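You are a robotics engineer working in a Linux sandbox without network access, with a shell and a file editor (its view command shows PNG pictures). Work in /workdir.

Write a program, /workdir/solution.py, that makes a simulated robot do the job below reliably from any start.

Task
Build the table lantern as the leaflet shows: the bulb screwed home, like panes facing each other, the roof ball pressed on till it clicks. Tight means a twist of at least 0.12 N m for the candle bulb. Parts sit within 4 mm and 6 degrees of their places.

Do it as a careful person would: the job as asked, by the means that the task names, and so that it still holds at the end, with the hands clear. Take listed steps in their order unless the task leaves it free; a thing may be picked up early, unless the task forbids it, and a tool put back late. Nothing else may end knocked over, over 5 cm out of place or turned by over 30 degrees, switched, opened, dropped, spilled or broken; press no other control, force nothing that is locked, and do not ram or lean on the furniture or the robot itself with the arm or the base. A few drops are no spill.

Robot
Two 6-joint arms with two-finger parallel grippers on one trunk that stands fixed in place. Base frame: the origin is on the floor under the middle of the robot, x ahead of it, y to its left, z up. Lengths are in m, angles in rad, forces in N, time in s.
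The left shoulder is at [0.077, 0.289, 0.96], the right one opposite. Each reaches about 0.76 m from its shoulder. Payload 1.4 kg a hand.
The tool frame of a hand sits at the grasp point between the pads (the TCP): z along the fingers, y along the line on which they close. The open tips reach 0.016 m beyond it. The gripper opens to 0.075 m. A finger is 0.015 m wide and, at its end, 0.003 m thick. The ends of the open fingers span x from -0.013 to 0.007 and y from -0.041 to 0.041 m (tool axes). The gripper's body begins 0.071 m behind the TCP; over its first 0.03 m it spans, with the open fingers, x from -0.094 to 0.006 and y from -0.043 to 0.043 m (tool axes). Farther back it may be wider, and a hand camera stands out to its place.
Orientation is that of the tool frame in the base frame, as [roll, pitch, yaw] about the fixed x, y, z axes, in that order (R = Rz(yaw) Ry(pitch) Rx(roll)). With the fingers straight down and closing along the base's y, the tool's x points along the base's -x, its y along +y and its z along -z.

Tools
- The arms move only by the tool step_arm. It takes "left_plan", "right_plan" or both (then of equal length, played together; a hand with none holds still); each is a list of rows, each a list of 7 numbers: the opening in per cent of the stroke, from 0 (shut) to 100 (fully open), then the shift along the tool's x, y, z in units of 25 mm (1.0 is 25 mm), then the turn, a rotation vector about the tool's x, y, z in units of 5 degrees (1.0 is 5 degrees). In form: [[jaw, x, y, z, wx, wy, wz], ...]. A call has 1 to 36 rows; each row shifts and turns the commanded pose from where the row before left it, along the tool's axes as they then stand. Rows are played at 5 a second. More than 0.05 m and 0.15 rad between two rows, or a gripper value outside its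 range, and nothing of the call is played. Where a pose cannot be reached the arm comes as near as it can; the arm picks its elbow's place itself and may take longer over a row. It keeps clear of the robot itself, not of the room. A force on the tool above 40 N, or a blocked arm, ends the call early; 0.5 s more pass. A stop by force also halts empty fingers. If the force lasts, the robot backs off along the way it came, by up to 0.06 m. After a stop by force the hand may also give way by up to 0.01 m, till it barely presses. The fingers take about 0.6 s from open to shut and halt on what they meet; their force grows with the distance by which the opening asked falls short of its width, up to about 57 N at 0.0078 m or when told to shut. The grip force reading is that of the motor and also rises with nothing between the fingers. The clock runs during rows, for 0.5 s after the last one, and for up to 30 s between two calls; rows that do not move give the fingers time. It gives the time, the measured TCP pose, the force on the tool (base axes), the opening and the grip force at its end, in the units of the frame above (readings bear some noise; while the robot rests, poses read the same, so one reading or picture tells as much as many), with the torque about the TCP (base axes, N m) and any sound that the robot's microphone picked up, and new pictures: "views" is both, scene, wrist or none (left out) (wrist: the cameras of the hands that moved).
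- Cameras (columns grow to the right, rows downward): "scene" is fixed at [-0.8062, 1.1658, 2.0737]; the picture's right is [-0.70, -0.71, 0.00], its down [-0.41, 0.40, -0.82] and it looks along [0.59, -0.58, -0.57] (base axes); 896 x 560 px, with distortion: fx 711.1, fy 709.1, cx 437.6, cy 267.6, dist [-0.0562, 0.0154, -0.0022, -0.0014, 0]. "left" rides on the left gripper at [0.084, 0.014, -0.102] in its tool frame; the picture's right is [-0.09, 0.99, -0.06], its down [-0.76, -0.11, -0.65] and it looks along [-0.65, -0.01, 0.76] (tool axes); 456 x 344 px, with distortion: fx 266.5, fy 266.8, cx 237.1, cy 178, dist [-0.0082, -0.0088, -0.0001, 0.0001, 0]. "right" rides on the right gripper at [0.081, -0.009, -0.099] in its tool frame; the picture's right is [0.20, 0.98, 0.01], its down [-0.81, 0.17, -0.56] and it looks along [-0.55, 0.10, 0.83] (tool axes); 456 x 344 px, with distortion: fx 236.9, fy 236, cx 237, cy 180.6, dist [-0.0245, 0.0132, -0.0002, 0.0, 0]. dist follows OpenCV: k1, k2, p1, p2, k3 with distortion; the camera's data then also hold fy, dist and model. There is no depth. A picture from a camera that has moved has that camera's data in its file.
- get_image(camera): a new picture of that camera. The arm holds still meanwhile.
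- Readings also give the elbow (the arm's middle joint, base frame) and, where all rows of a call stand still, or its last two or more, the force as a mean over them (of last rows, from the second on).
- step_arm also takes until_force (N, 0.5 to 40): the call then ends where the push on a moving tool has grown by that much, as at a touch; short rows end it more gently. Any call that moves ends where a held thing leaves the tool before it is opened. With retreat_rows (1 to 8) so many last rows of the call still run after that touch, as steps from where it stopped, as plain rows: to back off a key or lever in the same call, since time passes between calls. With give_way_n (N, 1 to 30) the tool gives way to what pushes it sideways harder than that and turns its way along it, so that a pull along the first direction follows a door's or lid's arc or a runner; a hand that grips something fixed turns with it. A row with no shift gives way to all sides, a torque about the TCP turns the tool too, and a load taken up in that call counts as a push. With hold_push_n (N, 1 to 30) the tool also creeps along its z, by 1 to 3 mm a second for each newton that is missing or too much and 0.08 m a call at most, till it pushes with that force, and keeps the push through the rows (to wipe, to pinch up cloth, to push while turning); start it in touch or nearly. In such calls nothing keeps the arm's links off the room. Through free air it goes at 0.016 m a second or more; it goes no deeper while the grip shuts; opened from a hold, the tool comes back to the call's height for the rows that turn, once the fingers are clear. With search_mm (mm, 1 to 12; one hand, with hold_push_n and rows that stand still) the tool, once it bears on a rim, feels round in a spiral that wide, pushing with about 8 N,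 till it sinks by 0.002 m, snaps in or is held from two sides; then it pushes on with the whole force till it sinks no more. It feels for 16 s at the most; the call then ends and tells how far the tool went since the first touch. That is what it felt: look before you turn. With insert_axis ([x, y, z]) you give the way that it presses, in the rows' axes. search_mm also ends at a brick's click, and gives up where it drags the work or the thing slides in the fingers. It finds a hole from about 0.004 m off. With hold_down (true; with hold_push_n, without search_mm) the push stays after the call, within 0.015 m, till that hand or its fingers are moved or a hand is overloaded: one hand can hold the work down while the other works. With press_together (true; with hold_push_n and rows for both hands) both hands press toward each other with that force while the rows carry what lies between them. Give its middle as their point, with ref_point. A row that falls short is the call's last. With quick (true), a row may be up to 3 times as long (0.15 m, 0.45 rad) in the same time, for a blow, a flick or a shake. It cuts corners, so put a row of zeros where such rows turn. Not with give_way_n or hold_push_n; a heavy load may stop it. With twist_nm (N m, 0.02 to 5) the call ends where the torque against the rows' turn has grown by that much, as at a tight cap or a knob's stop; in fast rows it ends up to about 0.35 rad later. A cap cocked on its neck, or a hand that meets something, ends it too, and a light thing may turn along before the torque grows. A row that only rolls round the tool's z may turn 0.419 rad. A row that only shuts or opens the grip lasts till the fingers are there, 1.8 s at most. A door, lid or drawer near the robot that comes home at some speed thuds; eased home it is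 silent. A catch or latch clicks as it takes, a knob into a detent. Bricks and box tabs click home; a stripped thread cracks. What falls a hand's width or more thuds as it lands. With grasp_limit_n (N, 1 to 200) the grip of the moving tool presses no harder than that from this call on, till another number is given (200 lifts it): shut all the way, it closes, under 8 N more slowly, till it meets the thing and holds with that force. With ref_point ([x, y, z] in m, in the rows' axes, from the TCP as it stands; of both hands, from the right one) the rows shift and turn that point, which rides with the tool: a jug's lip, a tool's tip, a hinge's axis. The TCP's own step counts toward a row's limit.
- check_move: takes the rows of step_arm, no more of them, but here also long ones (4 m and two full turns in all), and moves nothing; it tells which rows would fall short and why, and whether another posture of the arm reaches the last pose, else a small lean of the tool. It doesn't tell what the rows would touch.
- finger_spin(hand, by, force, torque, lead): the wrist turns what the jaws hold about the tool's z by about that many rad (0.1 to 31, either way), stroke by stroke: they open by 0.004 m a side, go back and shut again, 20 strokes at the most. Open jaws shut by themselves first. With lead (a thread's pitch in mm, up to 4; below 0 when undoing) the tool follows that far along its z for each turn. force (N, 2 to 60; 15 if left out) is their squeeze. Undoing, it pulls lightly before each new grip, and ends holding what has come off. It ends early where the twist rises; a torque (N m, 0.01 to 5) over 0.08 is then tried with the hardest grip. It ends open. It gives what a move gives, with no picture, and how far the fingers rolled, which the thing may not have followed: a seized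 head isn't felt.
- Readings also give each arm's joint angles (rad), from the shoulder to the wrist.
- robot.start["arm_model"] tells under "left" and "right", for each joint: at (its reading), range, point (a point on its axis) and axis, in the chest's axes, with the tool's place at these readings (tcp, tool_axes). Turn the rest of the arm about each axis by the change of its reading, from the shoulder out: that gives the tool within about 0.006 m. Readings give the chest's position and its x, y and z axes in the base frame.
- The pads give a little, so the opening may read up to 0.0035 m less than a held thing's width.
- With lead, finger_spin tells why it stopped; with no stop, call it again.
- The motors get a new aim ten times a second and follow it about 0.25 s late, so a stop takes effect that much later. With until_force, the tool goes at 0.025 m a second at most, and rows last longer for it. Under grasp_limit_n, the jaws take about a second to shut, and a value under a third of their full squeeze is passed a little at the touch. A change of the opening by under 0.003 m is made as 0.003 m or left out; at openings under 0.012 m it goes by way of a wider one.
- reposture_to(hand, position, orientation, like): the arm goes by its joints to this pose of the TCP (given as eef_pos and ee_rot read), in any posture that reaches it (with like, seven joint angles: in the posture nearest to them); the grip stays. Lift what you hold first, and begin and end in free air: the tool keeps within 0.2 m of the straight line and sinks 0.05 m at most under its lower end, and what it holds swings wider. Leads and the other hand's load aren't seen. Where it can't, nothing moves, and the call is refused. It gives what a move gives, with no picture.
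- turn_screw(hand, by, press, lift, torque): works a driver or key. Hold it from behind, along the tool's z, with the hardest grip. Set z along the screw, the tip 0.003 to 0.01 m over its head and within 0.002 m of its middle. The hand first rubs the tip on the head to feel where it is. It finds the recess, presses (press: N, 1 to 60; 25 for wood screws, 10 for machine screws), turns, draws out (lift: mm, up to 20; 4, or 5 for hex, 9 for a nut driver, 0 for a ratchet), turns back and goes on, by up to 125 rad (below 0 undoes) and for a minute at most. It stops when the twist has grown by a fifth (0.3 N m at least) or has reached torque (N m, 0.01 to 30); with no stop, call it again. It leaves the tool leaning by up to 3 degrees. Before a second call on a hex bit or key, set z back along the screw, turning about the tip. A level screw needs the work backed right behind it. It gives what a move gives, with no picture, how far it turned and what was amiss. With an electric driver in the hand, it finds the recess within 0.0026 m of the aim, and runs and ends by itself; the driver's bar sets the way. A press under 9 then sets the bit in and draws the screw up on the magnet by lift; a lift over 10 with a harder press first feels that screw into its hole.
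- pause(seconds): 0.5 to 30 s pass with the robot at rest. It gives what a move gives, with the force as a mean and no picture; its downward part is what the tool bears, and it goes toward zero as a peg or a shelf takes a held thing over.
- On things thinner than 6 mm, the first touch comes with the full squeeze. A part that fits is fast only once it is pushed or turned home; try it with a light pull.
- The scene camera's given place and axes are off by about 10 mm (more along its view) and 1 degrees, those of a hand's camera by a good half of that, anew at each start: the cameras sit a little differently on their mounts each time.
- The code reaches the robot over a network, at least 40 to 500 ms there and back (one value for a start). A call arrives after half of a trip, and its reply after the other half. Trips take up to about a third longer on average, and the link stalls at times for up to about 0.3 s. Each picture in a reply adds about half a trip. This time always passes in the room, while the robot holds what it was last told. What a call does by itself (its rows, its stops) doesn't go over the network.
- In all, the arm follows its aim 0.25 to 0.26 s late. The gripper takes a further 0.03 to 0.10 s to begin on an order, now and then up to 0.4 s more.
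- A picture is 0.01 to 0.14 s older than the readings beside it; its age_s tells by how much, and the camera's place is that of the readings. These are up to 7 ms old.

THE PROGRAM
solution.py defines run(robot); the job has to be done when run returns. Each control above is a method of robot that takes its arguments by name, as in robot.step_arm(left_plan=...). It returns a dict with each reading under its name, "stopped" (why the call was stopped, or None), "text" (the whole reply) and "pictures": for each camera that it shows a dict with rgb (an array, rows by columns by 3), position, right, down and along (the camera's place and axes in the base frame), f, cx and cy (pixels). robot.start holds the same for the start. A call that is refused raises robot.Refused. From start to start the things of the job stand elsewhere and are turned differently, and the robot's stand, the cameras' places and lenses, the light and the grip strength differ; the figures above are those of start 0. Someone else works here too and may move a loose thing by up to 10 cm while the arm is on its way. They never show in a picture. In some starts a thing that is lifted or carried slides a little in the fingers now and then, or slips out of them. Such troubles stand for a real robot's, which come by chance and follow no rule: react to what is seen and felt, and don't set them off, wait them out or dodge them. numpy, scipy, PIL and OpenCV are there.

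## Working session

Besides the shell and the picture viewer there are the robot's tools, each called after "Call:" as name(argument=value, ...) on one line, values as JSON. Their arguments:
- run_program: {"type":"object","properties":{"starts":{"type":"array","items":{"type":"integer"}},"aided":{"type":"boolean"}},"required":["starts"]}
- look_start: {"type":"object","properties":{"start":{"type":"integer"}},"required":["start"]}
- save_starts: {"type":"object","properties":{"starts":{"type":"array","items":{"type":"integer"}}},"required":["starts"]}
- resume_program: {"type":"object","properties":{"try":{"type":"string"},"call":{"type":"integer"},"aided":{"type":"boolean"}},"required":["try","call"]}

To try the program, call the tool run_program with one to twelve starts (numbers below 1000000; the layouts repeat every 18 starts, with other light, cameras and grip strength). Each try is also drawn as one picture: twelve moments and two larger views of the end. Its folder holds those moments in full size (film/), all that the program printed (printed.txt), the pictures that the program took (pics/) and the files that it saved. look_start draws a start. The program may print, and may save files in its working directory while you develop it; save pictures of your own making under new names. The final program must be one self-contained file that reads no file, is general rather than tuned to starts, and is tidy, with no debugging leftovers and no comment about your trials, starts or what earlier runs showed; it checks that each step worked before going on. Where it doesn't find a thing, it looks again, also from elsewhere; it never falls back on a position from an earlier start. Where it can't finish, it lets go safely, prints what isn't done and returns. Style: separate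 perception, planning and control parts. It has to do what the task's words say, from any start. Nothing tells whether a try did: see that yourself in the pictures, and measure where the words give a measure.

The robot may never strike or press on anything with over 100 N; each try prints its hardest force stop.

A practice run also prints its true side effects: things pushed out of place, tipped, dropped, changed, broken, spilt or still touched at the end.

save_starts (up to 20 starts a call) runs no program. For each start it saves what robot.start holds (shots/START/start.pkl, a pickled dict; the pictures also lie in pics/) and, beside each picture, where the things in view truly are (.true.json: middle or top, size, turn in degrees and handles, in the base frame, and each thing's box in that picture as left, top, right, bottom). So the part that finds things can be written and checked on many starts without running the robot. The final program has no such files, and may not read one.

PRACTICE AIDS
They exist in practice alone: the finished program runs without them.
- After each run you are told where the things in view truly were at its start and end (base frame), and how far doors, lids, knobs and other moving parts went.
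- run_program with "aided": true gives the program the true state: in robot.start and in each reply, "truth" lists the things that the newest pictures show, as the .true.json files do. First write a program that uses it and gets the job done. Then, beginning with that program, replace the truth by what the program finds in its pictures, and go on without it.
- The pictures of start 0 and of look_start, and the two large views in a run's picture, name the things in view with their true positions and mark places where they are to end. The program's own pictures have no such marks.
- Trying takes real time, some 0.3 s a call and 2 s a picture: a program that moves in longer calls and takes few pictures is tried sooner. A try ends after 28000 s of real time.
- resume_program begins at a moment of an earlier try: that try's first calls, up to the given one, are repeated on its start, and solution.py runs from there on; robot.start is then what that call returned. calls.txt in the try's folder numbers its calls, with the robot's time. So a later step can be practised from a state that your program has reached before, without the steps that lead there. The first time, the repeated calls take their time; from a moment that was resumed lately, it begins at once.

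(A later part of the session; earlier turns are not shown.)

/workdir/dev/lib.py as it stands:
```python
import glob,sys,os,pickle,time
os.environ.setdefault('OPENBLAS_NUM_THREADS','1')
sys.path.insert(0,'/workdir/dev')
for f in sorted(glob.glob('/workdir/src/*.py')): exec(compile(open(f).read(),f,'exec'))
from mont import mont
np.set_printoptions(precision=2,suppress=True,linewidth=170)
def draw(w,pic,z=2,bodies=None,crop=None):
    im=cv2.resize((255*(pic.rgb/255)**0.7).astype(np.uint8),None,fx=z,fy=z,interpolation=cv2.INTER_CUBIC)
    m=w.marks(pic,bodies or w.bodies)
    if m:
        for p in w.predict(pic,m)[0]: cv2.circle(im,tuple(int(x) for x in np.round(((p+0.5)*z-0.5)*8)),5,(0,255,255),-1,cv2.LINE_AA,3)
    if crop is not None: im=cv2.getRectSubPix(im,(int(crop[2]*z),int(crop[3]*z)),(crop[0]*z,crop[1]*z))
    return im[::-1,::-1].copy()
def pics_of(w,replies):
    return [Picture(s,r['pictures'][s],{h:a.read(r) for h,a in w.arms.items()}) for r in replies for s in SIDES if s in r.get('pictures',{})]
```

```bash
cd /workdir; cat dev/hooks.py dev/show.py dev/sum.py dev/l.sh dev/ed.py dev/build.py; ls runs | tail -20; df -h . | tail -1
```

```text
# ---- DEV HOOKS
import pickle,time,base64,zlib,traceback,json
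np.set_printoptions(precision=2,suppress=True,linewidth=190)
REC=[];CALLS=[0];T00=time.time()
def say(*a):
    with open('log.txt','a') as f: print('[%d]'%CALLS[0],*a,file=f)
def dump_world(w):
    B=w.bodies
    def one(k,v):
        if v is None: return v
        if k=='parent': return B.index(v)
        if k=='origin': return (B.index(v[0]),)+tuple(v[1:])
        if k=='grasp': return tuple(v)
        if k=='shape': return [n for n in SHAPES if SHAPES[n] is v][0]
        return v.copy() if isinstance(v,np.ndarray) else v
    return dict(scale=w.scale,cov=w.covariance.copy(),ground=w.ground,readings=w.readings,
        bodies=[{k:one(k,v) for k,v in b.__dict__.items()} for b in B],
        arms={s:dict(errors=a.errors.copy(),joints=a.joints,levers=a.levers,width=a.width) for s,a in w.arms.items()})
def load_world(start,d):
    w=World(start);n=len(w.bodies)
    w.bodies+=[Body(b['kind'],None,None,None) for b in d['bodies'][n:]]
    for b,e in zip(w.bodies,d['bodies']):
        b.__dict__.update(e);b.parent=None if e['parent'] is None else w.bodies[e['parent']];b.shape=SHAPES[e.get('shape',b.kind)]
        if b.origin: b.origin=Seat(w.bodies[b.origin[0]],*b.origin[1:])
        if b.grasp: b.grasp=Grasp(*b.grasp)
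    w.scale,w.covariance,w.ground,w.readings,w.cache=d['scale'],d['cov'].astype(float),d['ground'],d['readings'],{}
    for s,a in w.arms.items(): a.__dict__.update({k:np.copy(v) if k!='width' else v for k,v in d['arms'][s].items()})
    return w
def slim(start,truth=False):
    s={k:v for k,v in start.items() if k!='pictures' and (truth or k!='truth')}
    s['pictures']={c:{k:v for k,v in p.items() if k!='rgb'} for c,p in start['pictures'].items()};return s
class Spy:
    def __init__(s,robot): s._r=robot;s.start=robot.start;s.Refused=robot.Refused;s.world=None;s.truth=None
    def __getattr__(s,name):
        def f(**k):
            try: r=getattr(s._r,name)(**k)
            except s.Refused as e: say('REFUSED',e);raise
            CALLS[0]+=1
            side=k.get('hand') or k.get('camera') or ('left' if 'left_plan' in k else 'right')
            if name not in('check_move','get_image'):
                extra=[l for l in r['text'].split('\n') if l and not l.startswith(('left_','right_','chest','t:','truth')) and 'allow a turn' not in l]
                say('   .',side[0],len(k.get(side+'_plan',[])),{a:(np.round(b,2).tolist() if not isinstance(b,(str,bool)) else b) for a,b in k.items() if 'plan' not in a and a!='hand'} or '','t%.0f'%r['t'],np.round(np.array(r[side+'_eef_pos'])*1e3,1),r[side+'_ft_force'],r[side+'_wrist_torque'],'w%.1f'%(r[side+'_gripper_width']*1e3),r[side+'_grip_force'],*['!!'+e for e in extra])
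                with open('moves.pkl','ab') as o: pickle.dump((CALLS[0],name,k,{a:b for a,b in r.items() if a not in('pictures','truth')},dict(s.drive.aims)),o)
            if r.get('pictures'):
                d=dump_world(s.world);d['cov']=d['cov'].astype(np.float32);s.truth=r.get('truth')
                with open('rec.pkl','ab') as o: pickle.dump((CALLS[0],slim(r,True),d),o)
            return r
        return f
def vec(p): return np.round(to_vector(p)/np.repeat([MM,DEG],3),1)
def tl(T): return round((np.pi-lean_of(T))/DEG)
"""python dev/show.py run cols scale call[r|b][:cx,cy,w]...  (world after the picture; b = before; r = raw)"""
from lib import *
from PIL import Image
exec(open('/workdir/dev/hooks.py').read())
class Rec(list): pass
def records(run):
    R=Rec();R.dir=f'/workdir/runs/{run}' if os.path.exists(f'/workdir/runs/{run}') else glob.glob(f'/workdir/runs/{run}*')[0]
    with open(R.dir+'/rec.pkl','rb') as f:
        while True:
            try: R.append(pickle.load(f))
            except Exception: break
    F=sorted((f for f in glob.glob(R.dir+'/pics/*.png') if not os.path.basename(f).startswith('000_')),key=lambda f:int(os.path.basename(f).split('_')[0]))
    R.files=[None]+F[-(len(R)-1):];return R
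def at(R,call):
    i=[r[0] for r in R].index(call,1);w=load_world(R[0][1],R[i][2]);s=[s for s in SIDES if s in R[i][1]['pictures']][0]
    assert s in R.files[i]
    return w,Picture(s,dict(R[i][1]['pictures'][s],rgb=np.array(Image.open(R.files[i]).convert('RGB'))),w.readings),R[i][1]
def after_at(R,call):
    w,p,r=at(R,call)
    if os.path.exists(R.dir+'/aft.pkl'):
        with open(R.dir+'/aft.pkl','rb') as f:
            while True:
                try: c,d=pickle.load(f)
                except Exception: break
                if c==call: d['cov']=np.zeros_like(w.covariance);return load_world(R[0][1],d),p,r
    return w,p,r
if __name__=='__main__':
    R=records(sys.argv[1]);ims=[]
    for a in sys.argv[4:]:
        c,*rest=a.split(':');raw=c[-1]=='r';w,p,r=(at if c[-1]=='b' else after_at)(R,int(c.rstrip('rb')))
        crop=[float(x) for x in rest[0].split(',')] if rest else None
        if crop: crop=[456-crop[0],344-crop[1],crop[2],crop[2]*344/456]
        im=draw(w,p,912/crop[2] if crop else 2,bodies=[w.table] if raw else w.placed(),crop=crop)
        cv2.putText(im,c+' '+p.side,(5,25),0,0.9,(255,255,0),2);ims.append(im)
    mont(ims,'/workdir/dev/a.png',int(sys.argv[2]),float(sys.argv[3]),rot=False)
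"""python dev/sum.py 028 : compact summary of the logs"""
import sys,glob,re
for d in sorted(glob.glob(f'/workdir/runs/{sys.argv[1]}_*'),key=lambda d:int(d.split('start')[1])):
    if len(sys.argv)>2 and d.split('start')[1] not in sys.argv[2:]: continue
    out=[];pokes=0;lost=set()
    try: L=open(d+'/log.txt').read().split('\n')
    except FileNotFoundError: continue
    for l in L:
        m=re.match(r'\[(\d+)\] (.*)',l)
        if not m:
            if 'Error' in l: out.append('CRASH '+l[:120])
            continue
        c,t=m.groups();w=t.split()
        if w[0]=='STEP': out.append('|%s@%s'%(w[1],c))
        elif w[0]=='REACH': out.append(w[1][:2]+w[2][0].upper()+t.split('tilt ')[1].split()[0])
        elif w[0]=='PLACE': out.append('>'+w[3][:2]);pokes=0
        elif w[0]=='POKE': pokes+=1
        elif w[0]=='threaded': out[-1]+='x%d'%pokes
        elif w[0]=='SETBACK': out.append('{%s: %s}'%(c,t[8:].replace('the ','')[:44]))
        elif w[0]=='REFUSED': out.append('{%s: %s}'%(c,t[:80]))
        elif w[0]=='look':
            now=set(re.findall(r'LOST:(\w+(?: rack)?)',t))
            out+=['LOST:%s@%s'%(k,c) for k in now-lost];lost=now
        elif '!!' in t and 'torque against' not in t and 'the torque' not in t: out.append('<%s: %s>'%(c,t.split('!!',1)[1][:70]))
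    print(d.split('_')[-1],*out,'END@'+c)
#!/bin/sh
# l.sh run from to : compact log lines
awk -v a=$2 -v b=$3 '{n=substr($1,2)+0} n>=a&&n<=b' /workdir/runs/$1/log.txt | sed -e 's/ \[[-0-9., ]*\] w/ w/' -e "s/{'grasp_limit_n': \([0-9]*\)}/J\1/" -e 's/  */ /g' -e 's/\. / /g' -e 's/-0 /0 /g' -e 's/, /,/g' | cut -c1-${W:-150}
import glob
def sub(old,new,count=1):
    hits=[f for f in sorted(glob.glob('/workdir/src/*.py')) if old in open(f).read()]
    assert hits,('not found',old[:70])
    n=sum(open(f).read().count(old) for f in hits);assert n==count,(n,old[:70])
    for f in hits:
        s=open(f).read();open(f,'w').write(s.replace(old,new))
def between(a,b,new):
    """replace from the start of a up to (not including) b; b=None: end of file"""
    hits=[f for f in sorted(glob.glob('/workdir/src/*.py')) if a in open(f).read()];assert len(hits)==1,(hits,a)
    s=open(hits[0]).read();assert s.count(a)==1,a;i=s.index(a);j=s.index(b,i+len(a)) if b else len(s);open(hits[0],'w').write(s[:i]+new+s[j:])
"""python dev/build.py            -> final solution.py
   python dev/build.py dev [last=N] [ck.pkl ...] -> with logging hooks"""
import sys,glob,base64,zlib,pickle
s=''.join(open(f).read() for f in sorted(glob.glob('/workdir/src/*.py')))
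if len(sys.argv)>1:
    ck=[];last=None;extra=''
    for a in sys.argv[2:]:
        if a.startswith('last='): last=int(a[5:]);continue
        if a.endswith('.py'): extra+=open(a).read();continue
        b=open(a,'rb').read();ck.append(base64.b64encode(zlib.compress(b)).decode());print(a,'resume at call',pickle.loads(b)['call'])
    s+=open('/workdir/dev/hooks.py').read()+'\nCK=%r\nLAST=%r\n'%(ck,last)+open('/workdir/dev/spy.py').read()+extra
compile(s,'solution.py','exec');open('/workdir/solution.py','w').write(s);print(len(s.splitlines()),'lines')
026_start14
026_start15
026_start16
026_start17
027_start1
027_start13
027_start2
027_start9
028_start0
028_start1
028_start10
028_start12
028_start2
028_start3
028_start4
028_start5
028_start6
028_start7
028_start8
028_start9
/dev/vda        252G  3.5G   78G   5% /
```

```bash
cd /workdir; cat dev/spy.py; python dev/sum.py 028 0 2 4 10 7
```

```text
NAMES={'plinth':'lantern plinth','post':'grooved post','pane':'lantern pane','frame':'top frame','roof':'copper roof','ball':'roof ball','bulb':'candle bulb'}
def after(cls,name,note,before=None):
    old=getattr(cls,name)
    def new(self,*a,**k):
        if before: before(self,*a,**k)
        r=old(self,*a,**k)
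        if note: note(self,r,*a,**k)
        return r
    setattr(cls,name,new)
def truth_of(robot,w,b):
    T=[t for t in robot.truth or [] if t['name']==NAMES.get(b.kind) and 'centre' in t]
    c=apply(w.pose(b),[(np.concatenate(b.shape.corners).max(0)+np.concatenate(b.shape.corners).min(0))/2*w.scale])[0]
    if not T: return ''
    t=min(T,key=lambda t:norm(t['centre']-c));return 'TRUTH %s est-true %s yaw %s tilt %s'%(t['centre'],np.round((c-t['centre'])*1e3),t.get('yaw'),t.get('tilt'))
_observe=observe
def observe(w,p,focus=()):
    old={b:b.local for b in focus};m=_observe(w,p,focus)
    with open('aft.pkl','ab') as o: pickle.dump((CALLS[0],dict(dump_world(w),cov=None)),o)
    say('look',p.side[0],'scen %.2f/%d'%pooled([v for b,v in m.items() if b not in focus]),*['%s %.2f/%d d%s'%(b.kind,*m[b],vec(w.metric(invert(old[b])@b.local) if b.parent.in_kit else invert(old[b])@b.local)) for b in focus],*['LOST:'+b.kind for b in w.bodies if b.lost and len(w.ground)]);return m
_choose=Search.choose
def choose(self,body,poses,*a,**k):
    self.notes=[];r=_choose(self,body,poses,*a,**k)
    if 'rack' not in body.parent.kind or body.origin: say('choose',body.kind,*self.notes,'->',round(r,1),vec(self.world.pose(body)))
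    return r
Search.choose=choose
after(Search,'fit',lambda s,r,*a,**k:s.__dict__.setdefault('notes',[]).append('%.2f'%r[0]))
after(Handling,'reach_around',lambda s,r,b,side,g,*a:say('grasp err',vec(invert(pose_to_grasp(s.world,b)@g.pose)@s.drive.tool(side)),truth_of(s.drive.robot,s.world,b)),
      lambda s,b,side,g,*a:say('REACH',b.kind,side,'cost %.1f'%g.cost,vec(g.pose),'tilt',tl(s.world.pose(b)@g.pose),'w %.1f'%(g.width*1e3)))
after(Handling,'check_hold',lambda s,r,b,*a:say('in hand',vec(b.local@b.grasp.pose)))
after(Handling,'place',lambda s,r,b,seat,*a:say('lowered',vec(invert(s.world.pose_on(*seat[:2]))@s.world.pose(b))),lambda s,b,seat,*a:say('PLACE',b.kind,'on',seat.parent.kind,vec(s.world.pose_on(*seat[:2]))))
after(Handling,'thread',lambda s,r,b,at,*a:say('threaded',vec(invert(at(0))@s.world.pose(b)),b.grooves if b.kind=='post' else ''))
after(Handling,'sits',lambda s,r,b,seat,*a:say('SITS',b.kind,r,vec(invert(s.world.pose_on(*seat[:2]))@s.world.pose(b)),truth_of(s.drive.robot,s.world,b)))
after(Lookout,'survey',lambda s,r:say('scale %.3f'%(s.world.scale*1e3),*[a.errors[0]/DEG for a in s.world.arms.values()],[p.colour for p in s.world.all('pane')]))
_sb=Setback.__init__
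def sb(self,*a): say('SETBACK',*a);_sb(self,*a)
Setback.__init__=sb
def checkpoint(job,name,step):
    d=job.drive;names=[n for n,_ in Job.steps(job)]+[name];i=names.index(name)
    pickle.dump(dict(call=CALLS[0],t=d.reply['t'],step=i,start=job.first,world=dump_world(job.world),drive={k:v for k,v in d.__dict__.items() if k not in('robot','world','reply')}),open('ck%d.pkl'%i,'wb'));say('STEP',i,name,'cpu %.0f'%time.process_time())
after(Job,'persist',None,checkpoint)
def run(robot):
    spy=Spy(robot);c=None
    if CK and robot.start['t']>0:
        c=min([pickle.loads(zlib.decompress(base64.b64decode(k))) for k in CK],key=lambda c:abs(c['t']-robot.start['t']));spy.start=c['start'];CALLS[0]=c['call']
    job=Job(spy);job.first=slim(spy.start)
    steps=list(job.steps())
    if c:
        job.world.__dict__.update(load_world(c['start'],c['world']).__dict__);job.drive.__dict__.update(c['drive']);job.drive.reply=robot.start
    job.steps=lambda:steps[c['step'] if c else 0:LAST]
    spy.world=job.world;spy.drive=job.drive
    with open('rec.pkl','wb') as o: pickle.dump((CALLS[0],job.first,dump_world(job.world)),o)
    try: job.run()
    except Exception: say(traceback.format_exc());print('CRASH')
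after(Drive,'send',None,lambda s,side,aims,**k:say('POKE') if sys._getframe(2).f_code.co_name=='stroke' and sys._getframe(2).f_locals['bottom']<0 else None)
import sys
start0 |0@0 |1@23 frL30 >pl plL0 >ta frR25 >ta |2@85 buL9 <91: left hand out of reach, approached as far as the arm can: row 5 (row 5> >plx1 buL1 |3@176 poL7 >plx1 |4@207 poL7 >plx2 |5@243 poL7 >plx2 |6@280 poL7 >plx1 |7@313 paR23 >plx1 |8@342 paR30 >plx1 {366: pane jams on its way in} >plx1 |9@384 paR23 >plx1 |10@416 paR38 >plx1 |11@452 frL25 >plx1 |12@483 roR20 >plx1 |13@513 LOST:ball@517 baR23 >ta LOST:ball@547 baR17 >rox1 baL5 <593: heard: snap> {597: ball did not click} baL5 {611: ball did not click} baL6 {623: ball did not click} baL6 {635: ball did not click} baL6 {647: ball did not click} baL6 {658: ball did not click} baL6 {670: ball did not click} |14@670 END@672
start2 |0@0 |1@24 frR30 >pl plR20 >ta frR30 >ta |2@83 buL10 >plx1 buR1 |3@185 poL15 >plx1 |4@222 poR22 >plx1 |5@257 poL15 >plx2 |6@294 poL22 >pl {315: post's grooves face another way} >pox1 poL15 >plx2 |7@368 paR15 >plx1 |8@399 paR30 >plx1 |9@432 paR30 >plx1 |10@464 paR15 >plx4 {506: pane does not sit where it should} paR31 >plx2 {536: pane does not sit where it should} paL23 >plx1 |11@565 frR10 {570: frame is no longer where it was} LOST:frame@572 frR34 >plx1 |12@604 roR20 >plx1 |13@636 LOST:ball@640 baL4 >ta LOST:ball@665 baL12 >rox1 baR9 <712: heard: snap> {716: ball did not click} baR9 {730: ball did not click} baR8 {745: ball did not click} baR8 {758: ball did not click} baR8 {770: ball did not click} baR7 {784: ball did not click} baR7 {798: ball did not click} |14@798 END@800
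start4 |0@0 |1@24 frR30 >pl plL20 >ta frR35 >ta |2@96 buL1 >plx1 buL1 |3@171 poL7 >plx1 |4@198 poL7 >plx1 |5@229 poL7 >plx1 |6@258 poL15 >plx1 |7@290 paR23 >plx1 |8@328 paR30 >plx1 {365: pane does not sit where it should} paL29 >plx2 |9@398 paR30 LOST:roof@406 >plx3 {434: pane jams on its way in} >plx1 {457: pane jams on its way in} >plx1 |10@475 paR30 >plx2 {507: pane jams on its way in} >plx3 {527: pane jams on its way in} >plx1 {539: pane jams on its way in} >plx3 |11@565 frR29 >plx1 |12@601 roR20 >plx1 |13@634 LOST:ball@638 {643: neither arm can bring ball to its place} {650: neither arm can bring ball to its place} baR16 >ta LOST:ball@683 baR32 >ro {744: ball does not go in} >rox1 baL10 <772: heard: snap> {776: ball did not click} baL8 {787: ball did not click} baL8 {798: ball did not click} baL8 {809: ball did not click} |14@809 END@811
start7 |0@0 |1@23 frR30 >pl plL20 >ta frR35 >ta |2@86 buL11 >plx1 buR1 |3@187 poL14 >plx1 |4@219 poL7 >plx1 |5@254 poL14 >plx1 |6@287 poL14 >plx1 |7@324 paR23 >plx1 |8@353 paR23 >plx1 |9@385 paR15 >plx2 |10@420 paR23 >plx6 {462: pane jams on its way in} >pl {505: pane does not go in} >plx8 {546: pane jams on its way in} >pl {589: pane does not go in} >plx6 {622: pane jams on its way in} >plx6 {654: pane jams on its way in} >pl {696: pane does not go in} |14@697 >pax1 {714: pane does not sit where it should} END@717
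start10 |0@0 |1@24 frR30 >pl plL30 >ta frR35 >ta |2@90 buL0 >plx1 buL0 <178: stopped in row 19 (left hand): the held thing left the tool; the comma> |3@184 poL15 >plx1 |4@213 poL22 >plx1 |5@245 poL30 >plx1 poL0 |6@292 poL37 >plx1 poL7 |7@341 paR22 >plx1 {365: pane does not go all way down} >plx1 {379: pane does not go all way down} >plx1 {393: pane does not go all way down} >plx1 {407: pane does not go all way down} >plx1 {421: pane does not go all way down} >plx1 {435: pane does not go all way down} >plx1 {447: pane jams on its way in} |14@448 >pax2 {465: pane does not go all way down} >pax1 {479: pane does not go all way down} >pax1 {493: pane does not go all way down} >pax1 {507: pane does not go all way down} >pax1 {521: pane does not go all way down} >pax2 {539: pane does not go all way down} >pax4 {564: pane does not go all way down} END@565
```

```bash
cd /workdir; W=190 dev/l.sh 028_start10 341 366; echo; W=190 dev/l.sh 028_start0 350 384
```

```text
[341] look l scen 0.92/578 post 0.91/104 d[-0.4 -0.1 0.2 0 0.1 -0.2]
[341] STEP 7 amber pane 1 cpu 65
[341] REACH pane right cost 0.7 [ 0 0 87.8 0 157.5 0 ] tilt 22 w 2.9
[342]  l 24 t952 [468.8 246.4 995.6] [8.1,-0.6,3.2] w31.8 0.1
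[343]  l 23 t957 [ 356.6 404.7 1032.7] [3.8,1.1,1.7] w31.8 0.0
[344]  r 33 t964 [ 356.7 -144.5 879.5] [1.2,0.0,1.2] w21.0 0.0
[345] look r scen 0.80/803 pane 0.91/80 d[ 0 0.2 0 0.1 0 -0.1]
[346]  r 7 t967 [ 370.1 -128.4 832.1] [0.3,-1.2,2.1] w21.0 0.0
[347] look r scen 0.73/652 pane 0.94/97 d[ 0 0 0 0 0 -0.1]
[348]  r 5 t969 [ 369.9 -129.4 831.4] [-1.2,-0.6,0.9] w21.0 0.0
[348] grasp err [ 0.4 -0.3 -0.9 0 0 0.2] TRUTH [0.373,-0.141,0.791] est-true [-17 0 5.] yaw -136.0 tilt 3
[349]  r 3 J200 t971 [ 371.2 -128.5 831.8] [-1.2,-0.5,-0.3] w2.1 49.6
[350]  r 4 t972 [ 371.2 -128 832.1] [-1.4,-1.4,-1.5] w2.1 49.8
[351]  r 6 t974 [ 370.7 -129.1 862 ] [0.8,0.6,-2.1] w2.1 50.0
[352] look r scen 0.79/872 pane 0.74/80 d[ 0.7 -0.2 0.1 -0.2 -0.3 -0.2]
[352] in hand [ 0.9 0.1 0.7 0.2 0 0.1]
[352] PLACE pane on plinth [401.4 15.1 765.4 0 0.5 7.8]
[353]  r 23 t980 [ 379.2 -112.5 1013.6] [-2.5,-1.9,-2.7] w2.1 50.0
[354]  r 23 t985 [411.8 27.2 992.7] [-3.4,-4.1,-3.0] w2.1 50.8
[355] look r scen 0.87/470 pane 0.72/80 d[0.4 0.1 0.1 0.1 0 0 ]
[355] in hand [0.5 0.1 0.7 0.2 0 0.1]
[356]  l 33 t993 [340.9 143 988.8] [2.7,-0.2,2.4] w3.3 0.0
[357] look l scen 0.93/573 pane 0.75/76 d[ 1.4 0.3 1.3 0.2 -1.3 0.1]
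[358]  r 12 t997 [413.7 29.8 980.6] [3.5,4.3,3.2] w2.1 49.8
[359] look l scen 0.90/567 pane 0.58/79 d[-0.1 0.1 0.2 0 -0.1 0.1]
[360] look r scen 0.83/508 pane 0.72/81 d[ 0 -0.1 0 0 0 -0.2]
[360] POKE
[361]  r 15 t1001 [415.9 24.3 958.7] [3.5,5.5,2.3] w2.1 50.1
[361] threaded [ -0.9 -1.4 -11 0.6 0.7 0 ] 
[362]  r 6 t1003 [414.8 28.4 955.3] [3.8,2.3,0.5] w2.1 49.7
[363]  r 14 t1007 [415.5 28.9 869.8] [-1.4,-0.4,1.2] w2.1 49.7
[364]  r 6 t1009 [416.5 28.9 865.3] [3.2,4.1,7.2] w2.1 49.1
[365]  r 5 t1010 [415.3 29.6 865.2] [-1.3,-1.9,9.9] w2.1 49.9
[365] SETBACK the pane does not go all the way down
[366]  r 17 t1014 [417 27.4 983.7] [-4.5,-4.4,-2.2] w2.1 49.9
[366] PLACE pane on plinth [401.4 15.4 765.3 0 0.4 7.9]

[350]  r 5 t975 [ 452 -172.7 828.2] [0.8,-1.0,-0.9] w20.8 0.1
[350] grasp err [ 0.4 -0.7 0.9 0 -0.1 0.1] TRUTH [0.459,-0.169,0.799] est-true [ 3 9 -3.] yaw -82.0 tilt 3
[351]  r 3 J200 t977 [ 452.5 -172.7 827.9] [4.4,0.4,0.6] w1.9 57.1
[352]  r 4 t979 [ 452.3 -172.5 827.8] [-1.8,-0.4,0.0] w1.9 57.1
[353]  r 6 t981 [ 452.1 -172.1 853.6] [-1.0,0.5,-2.7] w1.9 57.0
[354]  r 5 t982 [ 452.7 -172.8 857 ] [-0.3,0.2,-1.3] w1.9 56.7
[355] look r scen 0.83/699 pane 0.89/81 d[ 0.3 -0.2 0.2 0 -0.1 -0.4]
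[355] in hand [-0.6 0.2 -1.4 0.2 0.2 0.3]
[355] PLACE pane on plinth [ 311.5 84.7 767.3 -1.2 -0.2 -172.7]
[356]  r 22 t988 [414.1 -27.7 997.2] [5.3,2.9,1.2] w1.9 57.0
[357]  r 22 t994 [320.7 75.7 992.1] [-1.6,-3.9,-1.7] w1.9 56.9
[358] look r scen 0.87/558 pane 0.96/81 d[0 0 -0.1 0 0 0 ]
[358] in hand [-0.6 0.2 -1.3 0.2 0.2 0.3]
[359]  l 28 t1001 [361.5 257.8 992.5] [1.3,0.0,1.4] w4.8 0.0
[360] look l scen 0.82/428 pane 0.95/74 d[0 0 0 0 0 0.]
[361]  r 12 t1005 [320.1 72.5 979.7] [-1.7,-4.6,-2.1] w1.9 57.0
[362] look l scen 0.83/423 pane 0.95/80 d[0 0 0.1 0 0.1 0 ]
[363] look r scen 0.83/579 pane 0.95/81 d[ 0.1 0 -0.1 0 0 0 ]
[363] POKE
[364]  r 15 t1010 [318.9 75.5 962.1] [-3.0,-9.7,-4.7] w1.9 57.3
[364] threaded [ 0.8 -1.4 -5.8 1.2 -0.2 -0.5] 
[365]  r 6 t1012 [319.7 72.8 948.9] [0.2,2.5,-0.5] w1.9 57.4
[366]  r 13 t1015 [321.7 73.4 873.2] [-0.6,0.7,1.1] w1.9 56.6
[366] SETBACK the pane jams on its way in
[367]  r 16 t1019 [320.6 72.3 980.6] [-1.6,-3.2,-2.1] w1.9 56.8
[367] PLACE pane on plinth [ 311.6 84.7 767.2 -1.2 -0.2 -172.7]
[368]  l 28 t1026 [ 343.7 394.2 1040.1] [-0.1,-1.2,-1.9] w4.8 0.1
[369]  r 5 t1028 [320.4 73.6 989.4] [-1.6,-5.8,-2.1] w1.9 57.3
[370] look r scen 0.84/563 pane 0.96/81 d[-0.1 0 0 0 0 0 ]
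[370] in hand [-0.5 0.2 -1.4 0.2 0.1 0.3]
[371]  l 26 t1035 [ 367 253.5 1027.9] [-0.6,0.6,0.7] w4.8 0.1
[372] look l scen 0.84/451 pane 0.93/81 d[ 0.2 -0.1 0 0 0 0.1]
[373]  r 12 t1039 [318.5 71.9 973.9] [-1.7,-4.3,-1.8] w1.9 57.4
[374] look l scen 0.79/443 pane 0.95/86 d[-0.1 0 0 0 0.1 0.1]
[375] look r scen 0.81/626 pane 0.93/80 d[ 0 0 0 0 0 0.]
[375] POKE
[376]  r 15 t1044 [319.3 74.7 963.7] [-1.4,-5.3,-0.9] w1.9 56.9
[376] threaded [ 0.9 -0.3 -4.4 0.9 -0.1 -0.3] 
[377]  r 6 t1046 [318.8 72.1 945.9] [1.8,5.6,0.8] w1.9 56.9
[378]  r 12 t1049 [320.7 73.2 868.3] [-1.5,-2.0,0.8] w1.9 56.7
[379]  r 6 t1051 [320.1 75.3 856.2] [0.3,0.4,1.8] w1.9 57.1
[379] lowered [ 0.8 -1.4 0.3 0.1 0 0 ]
[380]  r 5 t1052 [320 75.4 856.5] [0.0,-0.3,0.0] w1.9 57.2
[381]  r 3 J200 t1054 [319.9 75.3 856.5] [-0.4,-0.7,0.3] w13.8 0.1
[382]  r 7 t1057 [292.7 70 896.7] [0.1,-0.1,-1.6] w13.8 0.0
[383] look r scen 0.82/798 pane 0.51/15 d[-0.6 -0.3 0 0.2 -0.1 -0.2]
[384] look l scen 0.88/350 pane 0.60/24 d[ 0.2 0 0.5 -0.1 0.1 0 ]
[384] SITS pane True [ 0.4 -1.9 1.1 0.1 0.1 -0.2] TRUTH [0.315,0.079,0.825] est-true [-3 8 -1.] yaw -174.0 tilt 1
[384] STEP 9 green pane 1 cpu 63
[384] REACH pane right cost 1.0 [ 0 0 98.2 -176.5 0 35.1] tilt 23 w 2.9
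```

```bash
cd /workdir/dev; python show.py 028_start10 2 0.85 352 355 357 359
```

```text
(no output)
```

View /workdir/dev/a.png

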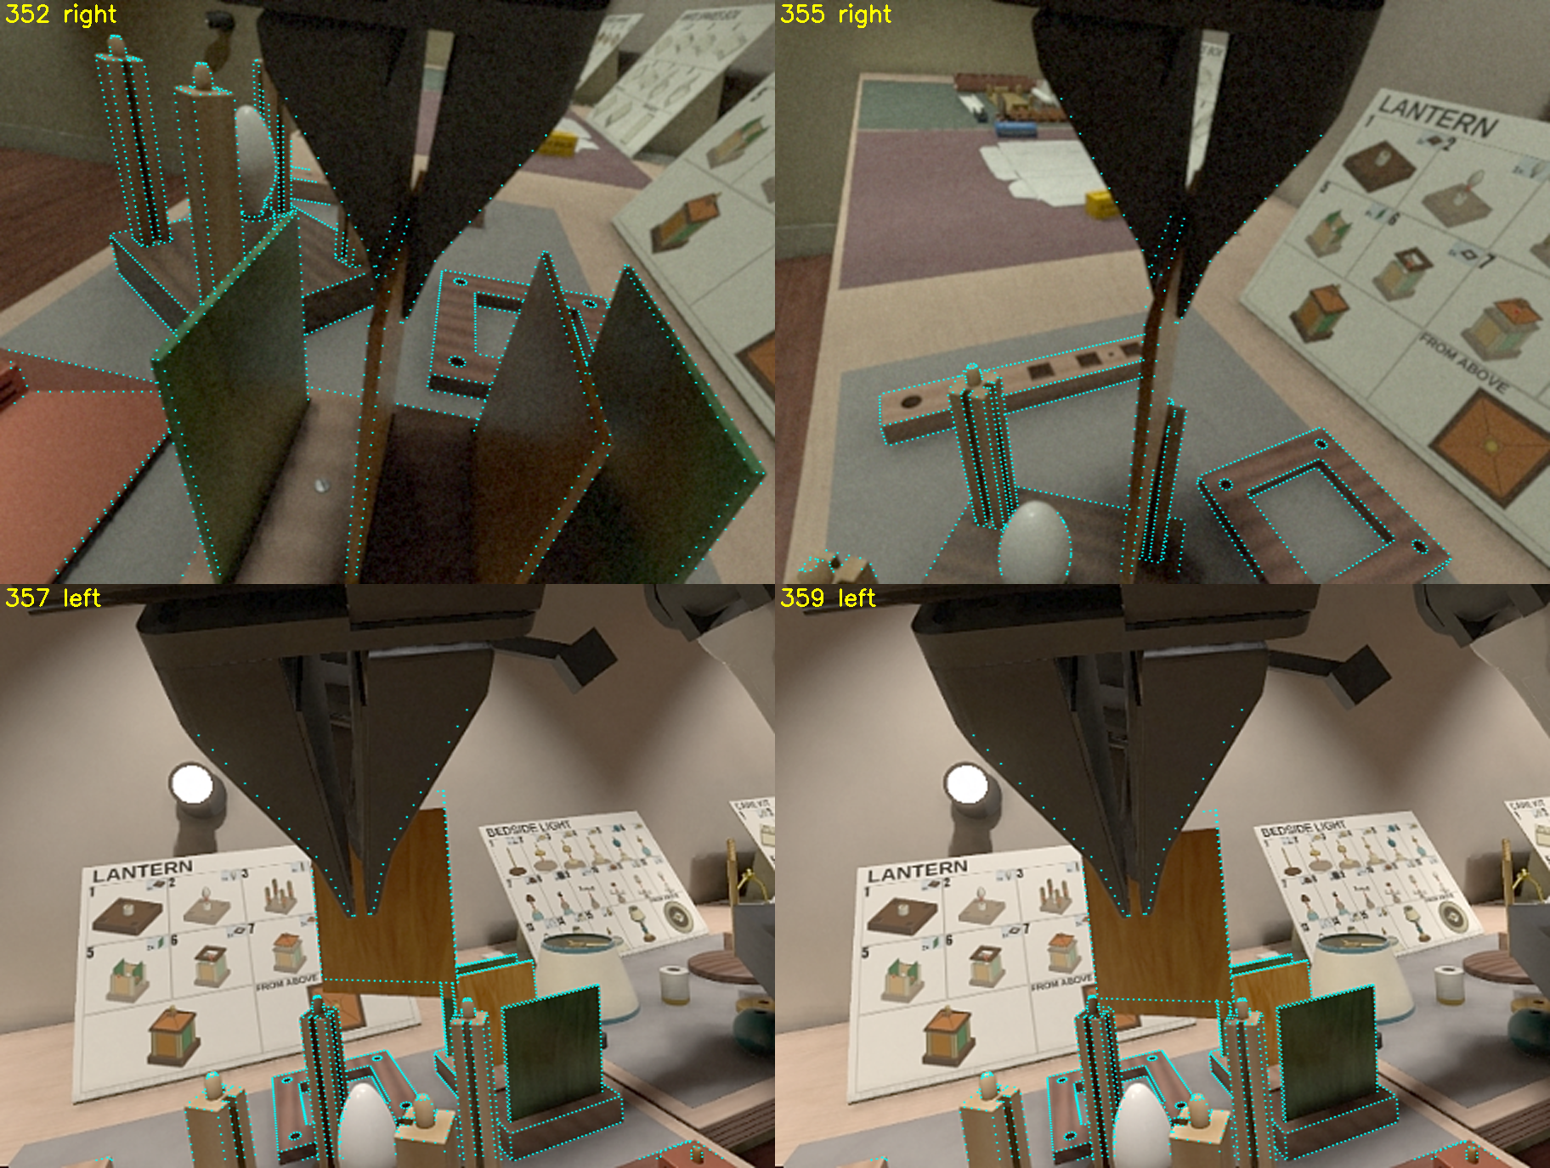

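```bash
cd /workdir; python - <<'E'
import glob,re
for d in sorted(glob.glob('runs/028_*')):
    kind=None;out=[]
    for l in open(d+'/log.txt'):
        if 'REACH' in l: kind=l.split()[2];seen=False
        m=re.match(r'\[(\d+)\] in hand \[(.*)\]',l)
        if m:
            v=[float(x) for x in m.group(2).split()]
            if max(map(abs,v))>3.5 and not seen: out.append(f'{m.group(1)} {kind} {v}');seen=True
    print(d[5:],*out,sep='\n   ')
E
grep -h "left the tool" runs/028_*/log.txt | cut -c1-420
```

```text
028_start0
   537 ball [-2.0, 0.0, -2.5, 1.0, 1.8, -3.8]
028_start1
   72 frame [-7.6, 0.1, -4.8, 0.8, -0.9, 1.3]
028_start10
028_start12
   484 frame [-3.6, -0.1, -1.4, -0.2, -0.5, -0.4]
   526 bulb [-3.6, -0.1, -1.4, -0.2, -0.5, -0.3]
028_start2
   57 plinth [2.0, 0.2, 5.2, -1.3, 1.6, -4.4]
   206 post [-2.4, -0.2, -4.2, 0.1, 0.1, -0.1]
   311 post [-2.9, -0.0, -4.3, 0.2, -0.5, -0.1]
028_start3
028_start4
   674 ball [-3.8, 0.0, -3.1, -0.1, -0.6, -1.4]
   749 ball [2.4, -0.1, -4.1, 0.0, 2.9, -0.1]
028_start5
028_start6
   355 pane [15.1, -0.0, 4.7, 0.1, 1.3, 0.1]
   461 pane [-5.2, 0.0, -6.2, -0.0, 0.1, 0.1]
   606 ball [-0.1, 0.0, -6.5, 0.4, -1.3, -0.5]
028_start7
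   368 pane [0.9, -0.1, 4.6, 0.0, -0.3, -0.3]
   594 pane [3.5, -0.1, 9.1, -0.1, -2.9, -0.4]
028_start8
028_start9
   62 plinth [-3.6, 0.4, -2.1, -0.0, -2.1, -0.1]
[178]    . l 33 {'twist_nm': 0.2} t541 [418.1  40.6 826.6] [-1.9, 0.8, -1.4] [-0.04, -0.09, 0.08] w18.0 2.0 !!stopped in row 19 (left hand): the held thing left the tool; the commanded pose is now the measured one
[391]    . r 6  t1246 [417.  -48.7 821.8] [0.3, -0.4, -1.4] [-0.05, -0.07, 0.01] w0.0 39.4 !!stopped in row 6 (right hand): the held thing left the tool; the commanded pose is now the measured one
```

```bash
cd /workdir; W=170 dev/l.sh 028_start4 346 366;echo; W=170 dev/l.sh 028_start4 425 435; echo;  W=170 dev/l.sh 028_start2 492 506
```

```text
[346]  r 6 t876 [ 522.7 -210.5 872.9] [4.0,-0.7,-1.0] w2.2 51.1
[347]  r 5 t878 [ 524.7 -209.9 881.2] [5.6,0.4,-1.3] w2.2 50.8
[348] look r scen 0.82/737 pane 0.85/69 d[-0.1 0 -0.2 0.1 0.2 -0.3]
[348] in hand [ 0.6 0.1 0 0.2 -0.5 0.2]
[348] PLACE pane on plinth [366.3 16.6 767.7 -0.5 0.5 -83.2]
[349]  r 26 t884 [ 370.3 19.7 1026.3] [4.8,3.0,3.1] w2.2 50.9
[350] look r scen 0.96/249 pane 0.81/68 d[ 0.1 0 0.2 0 -0.1 0 ]
[350] in hand [ 0.5 0.1 -0.1 0.2 -0.4 0.2]
[351]  l 31 t892 [ 291.3 157.5 1067.3] [3.5,-0.5,5.2] w3.8 0.1
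[352]  l 30 t899 [237.9 53.3 989.9] [0.3,-0.9,1.6] w3.8 0.1
[353] look l scen 0.76/438 pane 0.74/128 d[ 1.4 -0.1 -0.4 0.1 -0.5 0.3]
[354]  r 12 t902 [ 367.9 18.2 1008.6] [4.5,2.5,1.9] w2.2 50.7
[355] look l scen 0.76/415 pane 0.78/126 d[0 0 0.1 0 0.1 0.1]
[356] look r scen 0.90/318 pane 0.87/68 d[ 0.1 0 0 0 0 0 ]
[356] POKE
[357]  r 15 t906 [365.3 18.2 994.9] [3.3,0.9,0.8] w2.2 51.0
[357] threaded [-2.2 0.1 -4.9 0.9 0.4 -0.5] 
[358]  r 6 t908 [367.8 18.9 986.3] [-1.0,1.0,1.8] w2.2 51.0
[359]  r 15 t911 [368.7 19.3 894.1] [0.8,-0.2,2.3] w2.2 51.0
[360]  r 6 t913 [369.4 18.7 880.4] [-0.5,0.5,1.2] w2.2 51.6
[360] lowered [-2 1.8 1.8 0.7 0.4 0 ]
[361]  r 4 t914 [367.3 19.3 878.8] [0.2,-1.5,0.6] w2.2 51.0
[362]  r 3 J200 t916 [366.9 19.4 878.3] [-1.8,-2.7,-0.4] w14.3 0.0
[363]  r 6 t917 [366.1 -1.5 905.7] [-0.3,0.8,-2.7] w14.3 0.1
[364] look r scen 0.84/578 pane 0.62/28 d[-0.4 -0.9 0.1 0.5 0.1 -0.2]
[365] look l scen 0.75/322 pane 0.50/30 d[ 0 0.2 0.4 0.1 0.1 0 ]
[365] SITS pane False [-3 -1 0.6 1.2 0.5 -0.1] TRUTH [0.369,0.015,0.831] est-true [-4 4 -2.] yaw -84.0 tilt 0
[365] SETBACK the pane does not sit where it should
[365] REACH pane left cost 0.8 [ 0 0 93.7 0 150 0 ] tilt 29 w 3.1
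[366]  r 21 t923 [ 413.8 -201.9 973.2] [5.9,0.5,0.6] w14.3 0.0

[425]  r 12 t1055 [307.5 62.9 995.4] [-1.3,-3.1,-1.7] w2.2 50.4
[426] look l scen 0.76/421 pane 0.89/66 d[ 0 0 0 0 0 -0.] LOST:roof
[427] look r scen 0.95/381 pane 0.95/71 d[ 0.1 0 0 0 0 0 ] LOST:roof
[427] POKE
[428]  r 15 t1058 [308.1 65.1 985 ] [0.5,-1.8,0.2] w2.2 51.2
[429]  r 12 t1061 [308.3 62.8 994 ] [-1.1,-3.5,-1.4] w2.2 51.1
[430] look l scen 0.74/420 pane 0.96/66 d[ 0 0 -0.2 0 0 0 ] LOST:roof
[431] look r scen 0.94/382 pane 0.94/71 d[ 0.1 0 0 0 -0.1 0 ] LOST:roof
[431] POKE
[432]  r 15 t1065 [308.1 65.1 981.4] [-1.9,-4.6,-2.5] w2.2 51.1
[432] threaded [ 0.7 -0.6 -5.9 1 0.2 -0.7] 
[433]  r 6 t1067 [307.4 63.5 972.6] [1.3,3.9,0.5] w2.2 51.4
[434]  r 15 t1071 [307.1 64.5 887.8] [-0.3,-0.4,1.8] w2.2 50.3
[434] SETBACK the pane jams on its way in
[435]  r 16 t1074 [ 307.8 60.9 1006.2] [-3.0,-3.7,-1.6] w2.2 51.4

[492] look l scen 0.82/403 pane 0.85/76 d[-0.2 0 0.1 0 0.2 0 ]
[493] look r scen 0.81/295 pane 0.91/68 d[ 0.1 0 -0.1 0 -0.1 0 ]
[493] POKE
[494]  r 15 t1219 [309.2 -53.8 976.7] [2.8,3.2,4.7] w1.9 60.4
[495]  r 12 t1222 [309.3 -52.2 981.1] [2.7,3.0,1.2] w1.9 60.2
[496] look l scen 0.83/403 pane 0.92/77 d[-0.3 0 0.1 0 0.1 0 ]
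[497] look r scen 0.84/290 pane 0.91/68 d[ 0.1 0 -0.1 0 -0.1 0 ]
[497] POKE
[498]  r 15 t1226 [310.9 -53.6 968.6] [2.6,3.5,1.5] w1.9 60.2
[498] threaded [ 0.5 0 -7.4 0.2 -1.1 0.6] 
[499]  r 6 t1228 [308.3 -49.3 955.5] [1.2,-0.2,0.7] w1.9 60.2
[500]  r 13 t1231 [309.7 -50.8 867.5] [-0.3,1.3,0.8] w1.9 60.2
[501]  r 5 t1232 [309 -51 858.2] [0.3,0.5,4.6] w1.9 60.0
[501] lowered [ 0.9 0.7 -0.6 -0.5 -0.5 0 ]
[502]  r 5 t1234 [307.8 -49.9 858.6] [4.5,1.8,3.1] w1.9 60.3
[503]  r 3 J200 t1235 [307.7 -49.9 858.5] [1.6,0.7,1.1] w14.1 0.0
[504]  r 7 t1237 [302.3 -63.6 902.5] [-0.1,0.5,-2.5] w14.1 0.1
[505] look r scen 0.64/406 pane 0.43/44 d[ 0.6 1.6 0 -1.7 0 -0.8]
[506] look l scen 0.83/399 pane 0.05/11 d[-0.3 -0.4 0 -0.2 0 0 ]
[506] SITS pane False [ 2 2.6 -0.2 -2.7 -0.6 -0.6] TRUTH [0.315,-0.056,0.823] est-true [-13 0 -2.] yaw -96.0 tilt 0
[506] SETBACK the pane does not sit where it should
[506] REACH pane right cost 0.6 [ 0 0 90.2 0 150 0 ] tilt 31 w 3.0
```

```bash
cd /workdir; W=150 dev/l.sh 028_start9 43 80 | cut -c1-150; grep -h threaded runs/028_*/log.txt | grep '\] \[' | sed 's/.*\] \[/[/' | tr -s ' ' | tr '\n' ' '
```

```text
[43]  l 6 t156 [588.8 53 810.7] [6.3,-3.5,-0.8] w40.7 0.0
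[44] look l scen 0.84/161 frame 0.92/216 d[ 0.2 1.3 0.5 0.3 -0.2 -0.1]
[44] SITS frame True [-0.9 0 -0.2 0.1 0.1 0 ] TRUTH [0.576,-0.008,0.776] est-true [ 4 -6 -4.] yaw 148.0 tilt 0
[44] REACH plinth right cost 0.6 [ 0 0 56.3 39 145.5 -10.4] tilt 30 w 31.9
[45]  l 28 t163 [552.5 214.7 969.4] [7.7,-0.7,2.1] w40.7 0.0
[46]  l 28 t169 [ 330.4 399.9 1032.9] [5.9,0.6,3.5] w40.7 0.0
[47]  r 24 t175 [ 527.5 -235.8 958 ] [-8.7,-0.4,-3.1] w50.0 0.0
[48]  r 23 t180 [563.8 -16.2 827 ] [0.1,-0.8,2.1] w50.0 0.0
[49] look r scen 0.91/356 plinth 0.77/384 d[ 0.4 0.4 0 0 0 -0.1]
[50]  r 5 t182 [560.6 -15.1 818.2] [-8.9,-4.8,0.5] w50.0 0.1
[51]  r 5 t184 [576.5 -5.9 789 ] [-7.4,-5.1,1.7] w50.0 0.1
[52] look r scen 0.90/350 plinth 0.72/373 d[ 0.1 0 0 0 0 0 ]
[53]  r 5 t186 [576.7 -6.6 788.8] [-0.7,-1.3,-0.4] w50.0 0.1
[54]  r 5 t188 [576.8 -6 788.5] [4.5,2.4,-0.3] w50.0 0.0
[55]  r 5 t190 [575.9 -6.4 787.1] [6.3,2.3,-0.1] w50.0 0.1
[56]  r 5 t192 [575.1 -7 787.6] [0.5,-0.8,-0.9] w50.0 0.0
[56] grasp err [ 3.2 -0.1 1.5 0 0.5 0 ] TRUTH [0.577,-0.008,0.767] est-true [ 4 -6 -4.] yaw -122.0 tilt 0
[57]  r 3 J200 t193 [576 -8.1 787.6] [6.0,2.3,-0.1] w32.5 58.3
[58]  r 8 t196 [577.4 -8.2 789.4] [5.8,2.8,-4.8] w32.5 57.9
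[59]  r 6 t198 [575.3 -8.6 790.4] [-2.6,-1.9,-11.6] w32.3 57.5
[60]  r 6 t200 [571.9 -11.4 791.4] [3.0,1.1,-10.8] w32.3 58.0
[61]  r 6 t202 [571 -11.4 791.4] [3.9,0.4,-10.3] w32.3 58.0
[62] look r scen 0.83/388 plinth 0.73/360 d[ 1.8 -0.6 0.9 -0.9 -1.4 0.1]
[62] in hand [-3.6 0.4 -2.1 0 -2.1 -0.1]
[62] PLACE plinth on table [413.5 100.8 731.2 0 0.3 22.5]
[63]  r 30 t209 [404.2 110 806.8] [0.0,1.0,-11.5] w32.3 57.0
[64] look r scen 0.60/195 plinth 0.75/362 d[ 0.2 0 0 -0.1 -0.1 0 ]
[64] in hand [-3.7 0.5 -2.1 0 -2.3 -0.1]
[65]  r 5 t212 [406 104.8 799.2] [2.8,4.6,-13.8] w32.3 57.7
[66]  r 5 t213 [406.7 103 799.6] [4.1,5.8,-14.6] w32.3 58.0
[67]  r 6 t215 [407.4 103.2 790.2] [2.7,5.6,-5.4] w32.5 58.4
[68]  r 6 t217 [407.1 103.3 789.7] [0.7,2.5,-4.2] w32.5 58.1
[68] SETBACK the plinth does not go all the way down
[69]  r 6 t219 [406.2 101.7 793 ] [-4.6,-6.6,-13.9] w32.3 57.6
[69] PLACE plinth on table [413.5 88.8 731.2 -0.1 0.3 7.5]
[70]  r 12 t223 [406.3 93.8 800.4] [0.8,0.1,-10.9] w32.3 57.7
[71] look r scen 0.88/404 plinth 0.33/361 d[-0.4 0.1 -0.2 0 0.1 0 ]
[71] in hand [-3.3 0.5 -2.1 0.1 -2.2 -0.1]
[72]  r 5 t226 [408.3 92 800.8] [-1.3,0.2,-13.7] w32.3 58.0
[73]  r 5 t227 [408.5 90.5 800.2] [-2.8,-2.3,-14.5] w32.3 58.0
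[74]  r 5 t229 [410.5 92.3 803.3] [1.9,2.6,-14.9] w32.3 57.7
[75]  r 6 t231 [410.3 90.8 790 ] [4.3,8.0,-5.7] w32.3 57.9
[75] lowered [-0.8 -1.4 1.9 -0.3 0.2 0 ]
[76]  r 9 t234 [408.7 90.7 787.8] [3.8,5.7,1.2] w32.3 58.4
[77]  r 3 J200 t235 [410.2 92.2 788.2] [1.9,3.6,0.4] w44.3 0.0
[78]  r 5 t237 [393.1 94.6 807.2] [2.0,2.1,-1.4] w44.3 0.1
[79] look r scen 0.88/414 plinth 0.30/404 d[ 0 0 0 0 0 -0.]
[79] SITS plinth False [-2.4 -1.4 0 0 0 0 ] TRUTH [0.408,0.092,0.767] est-true [ 4 -5 -4.] yaw -172.0 tilt 0
[79] SETBACK the plinth does not sit where it should
[80]  r 29 t244 [ 463.3 -161.3 944 ] [-4.1,0.1,-2.5] w44.3 0.1
[-1.46 -3.3 2.27 20.82] [-15.59 -2.11 4.77 2.61] [-0.02 -2.58 21.97 11.88] [-7.64 -0.79 2.83 17.68] [-0.13 0. 0. 14.65] [-10.4 -0.67 0. 0. ] [ 0. -0.11 19.65 2.86] [-7.36 -2.12 0. 18.98] [ 0. 0. 17.41 8.57] [-13.99 -4.87 3.79 0. ] [-6.15 0. 0. 15.88] [-9.86 -0.17 0. 0. ] [-16.12 0. 2.02 9.71] [ 0. -17.82 2.91 1.21] [-6.11 0. 0. 18.45] [-8.21 0. 18. 25.79] [ 0.11 -2.79 3.38 19.78] [-11.78 -1.5 0. -0.23] [ 0. -2.58 16.82 7.94] [-5.18 0. 16.12 6.95] [-0.23 -1.24 0.79 14.97] [-16.12 -0.46 0. -0.03] [ 0. -0.37 18.96 5.59] [-19.39 0. 4.13 4.96] [-0.41 -2.09 0.91 20.86] [-15.79 -1.44 2.75 1.39] [ 0. -3.66 21.6 5.97] [-4.79 -1.68 16.87 9.6 ] [ 0. -1.43 14.25 -2.97] [-11.35 -1.22 4.79 0. ] [-4.23 -5.37 2.33 19.1 ] [-0.66 -1.98 18.59 6.74] [-0.35 0. 7.28 21.96] [-11.87 -0.05 0. 7.94] [ 0. -7.37 21.13 1.81] [-2.35 0. 9.77 20.27] 
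```

```bash
cd /workdir/dev; python show.py 028_start9 3 0.55 64 71 79
```

```text
(no output)
```

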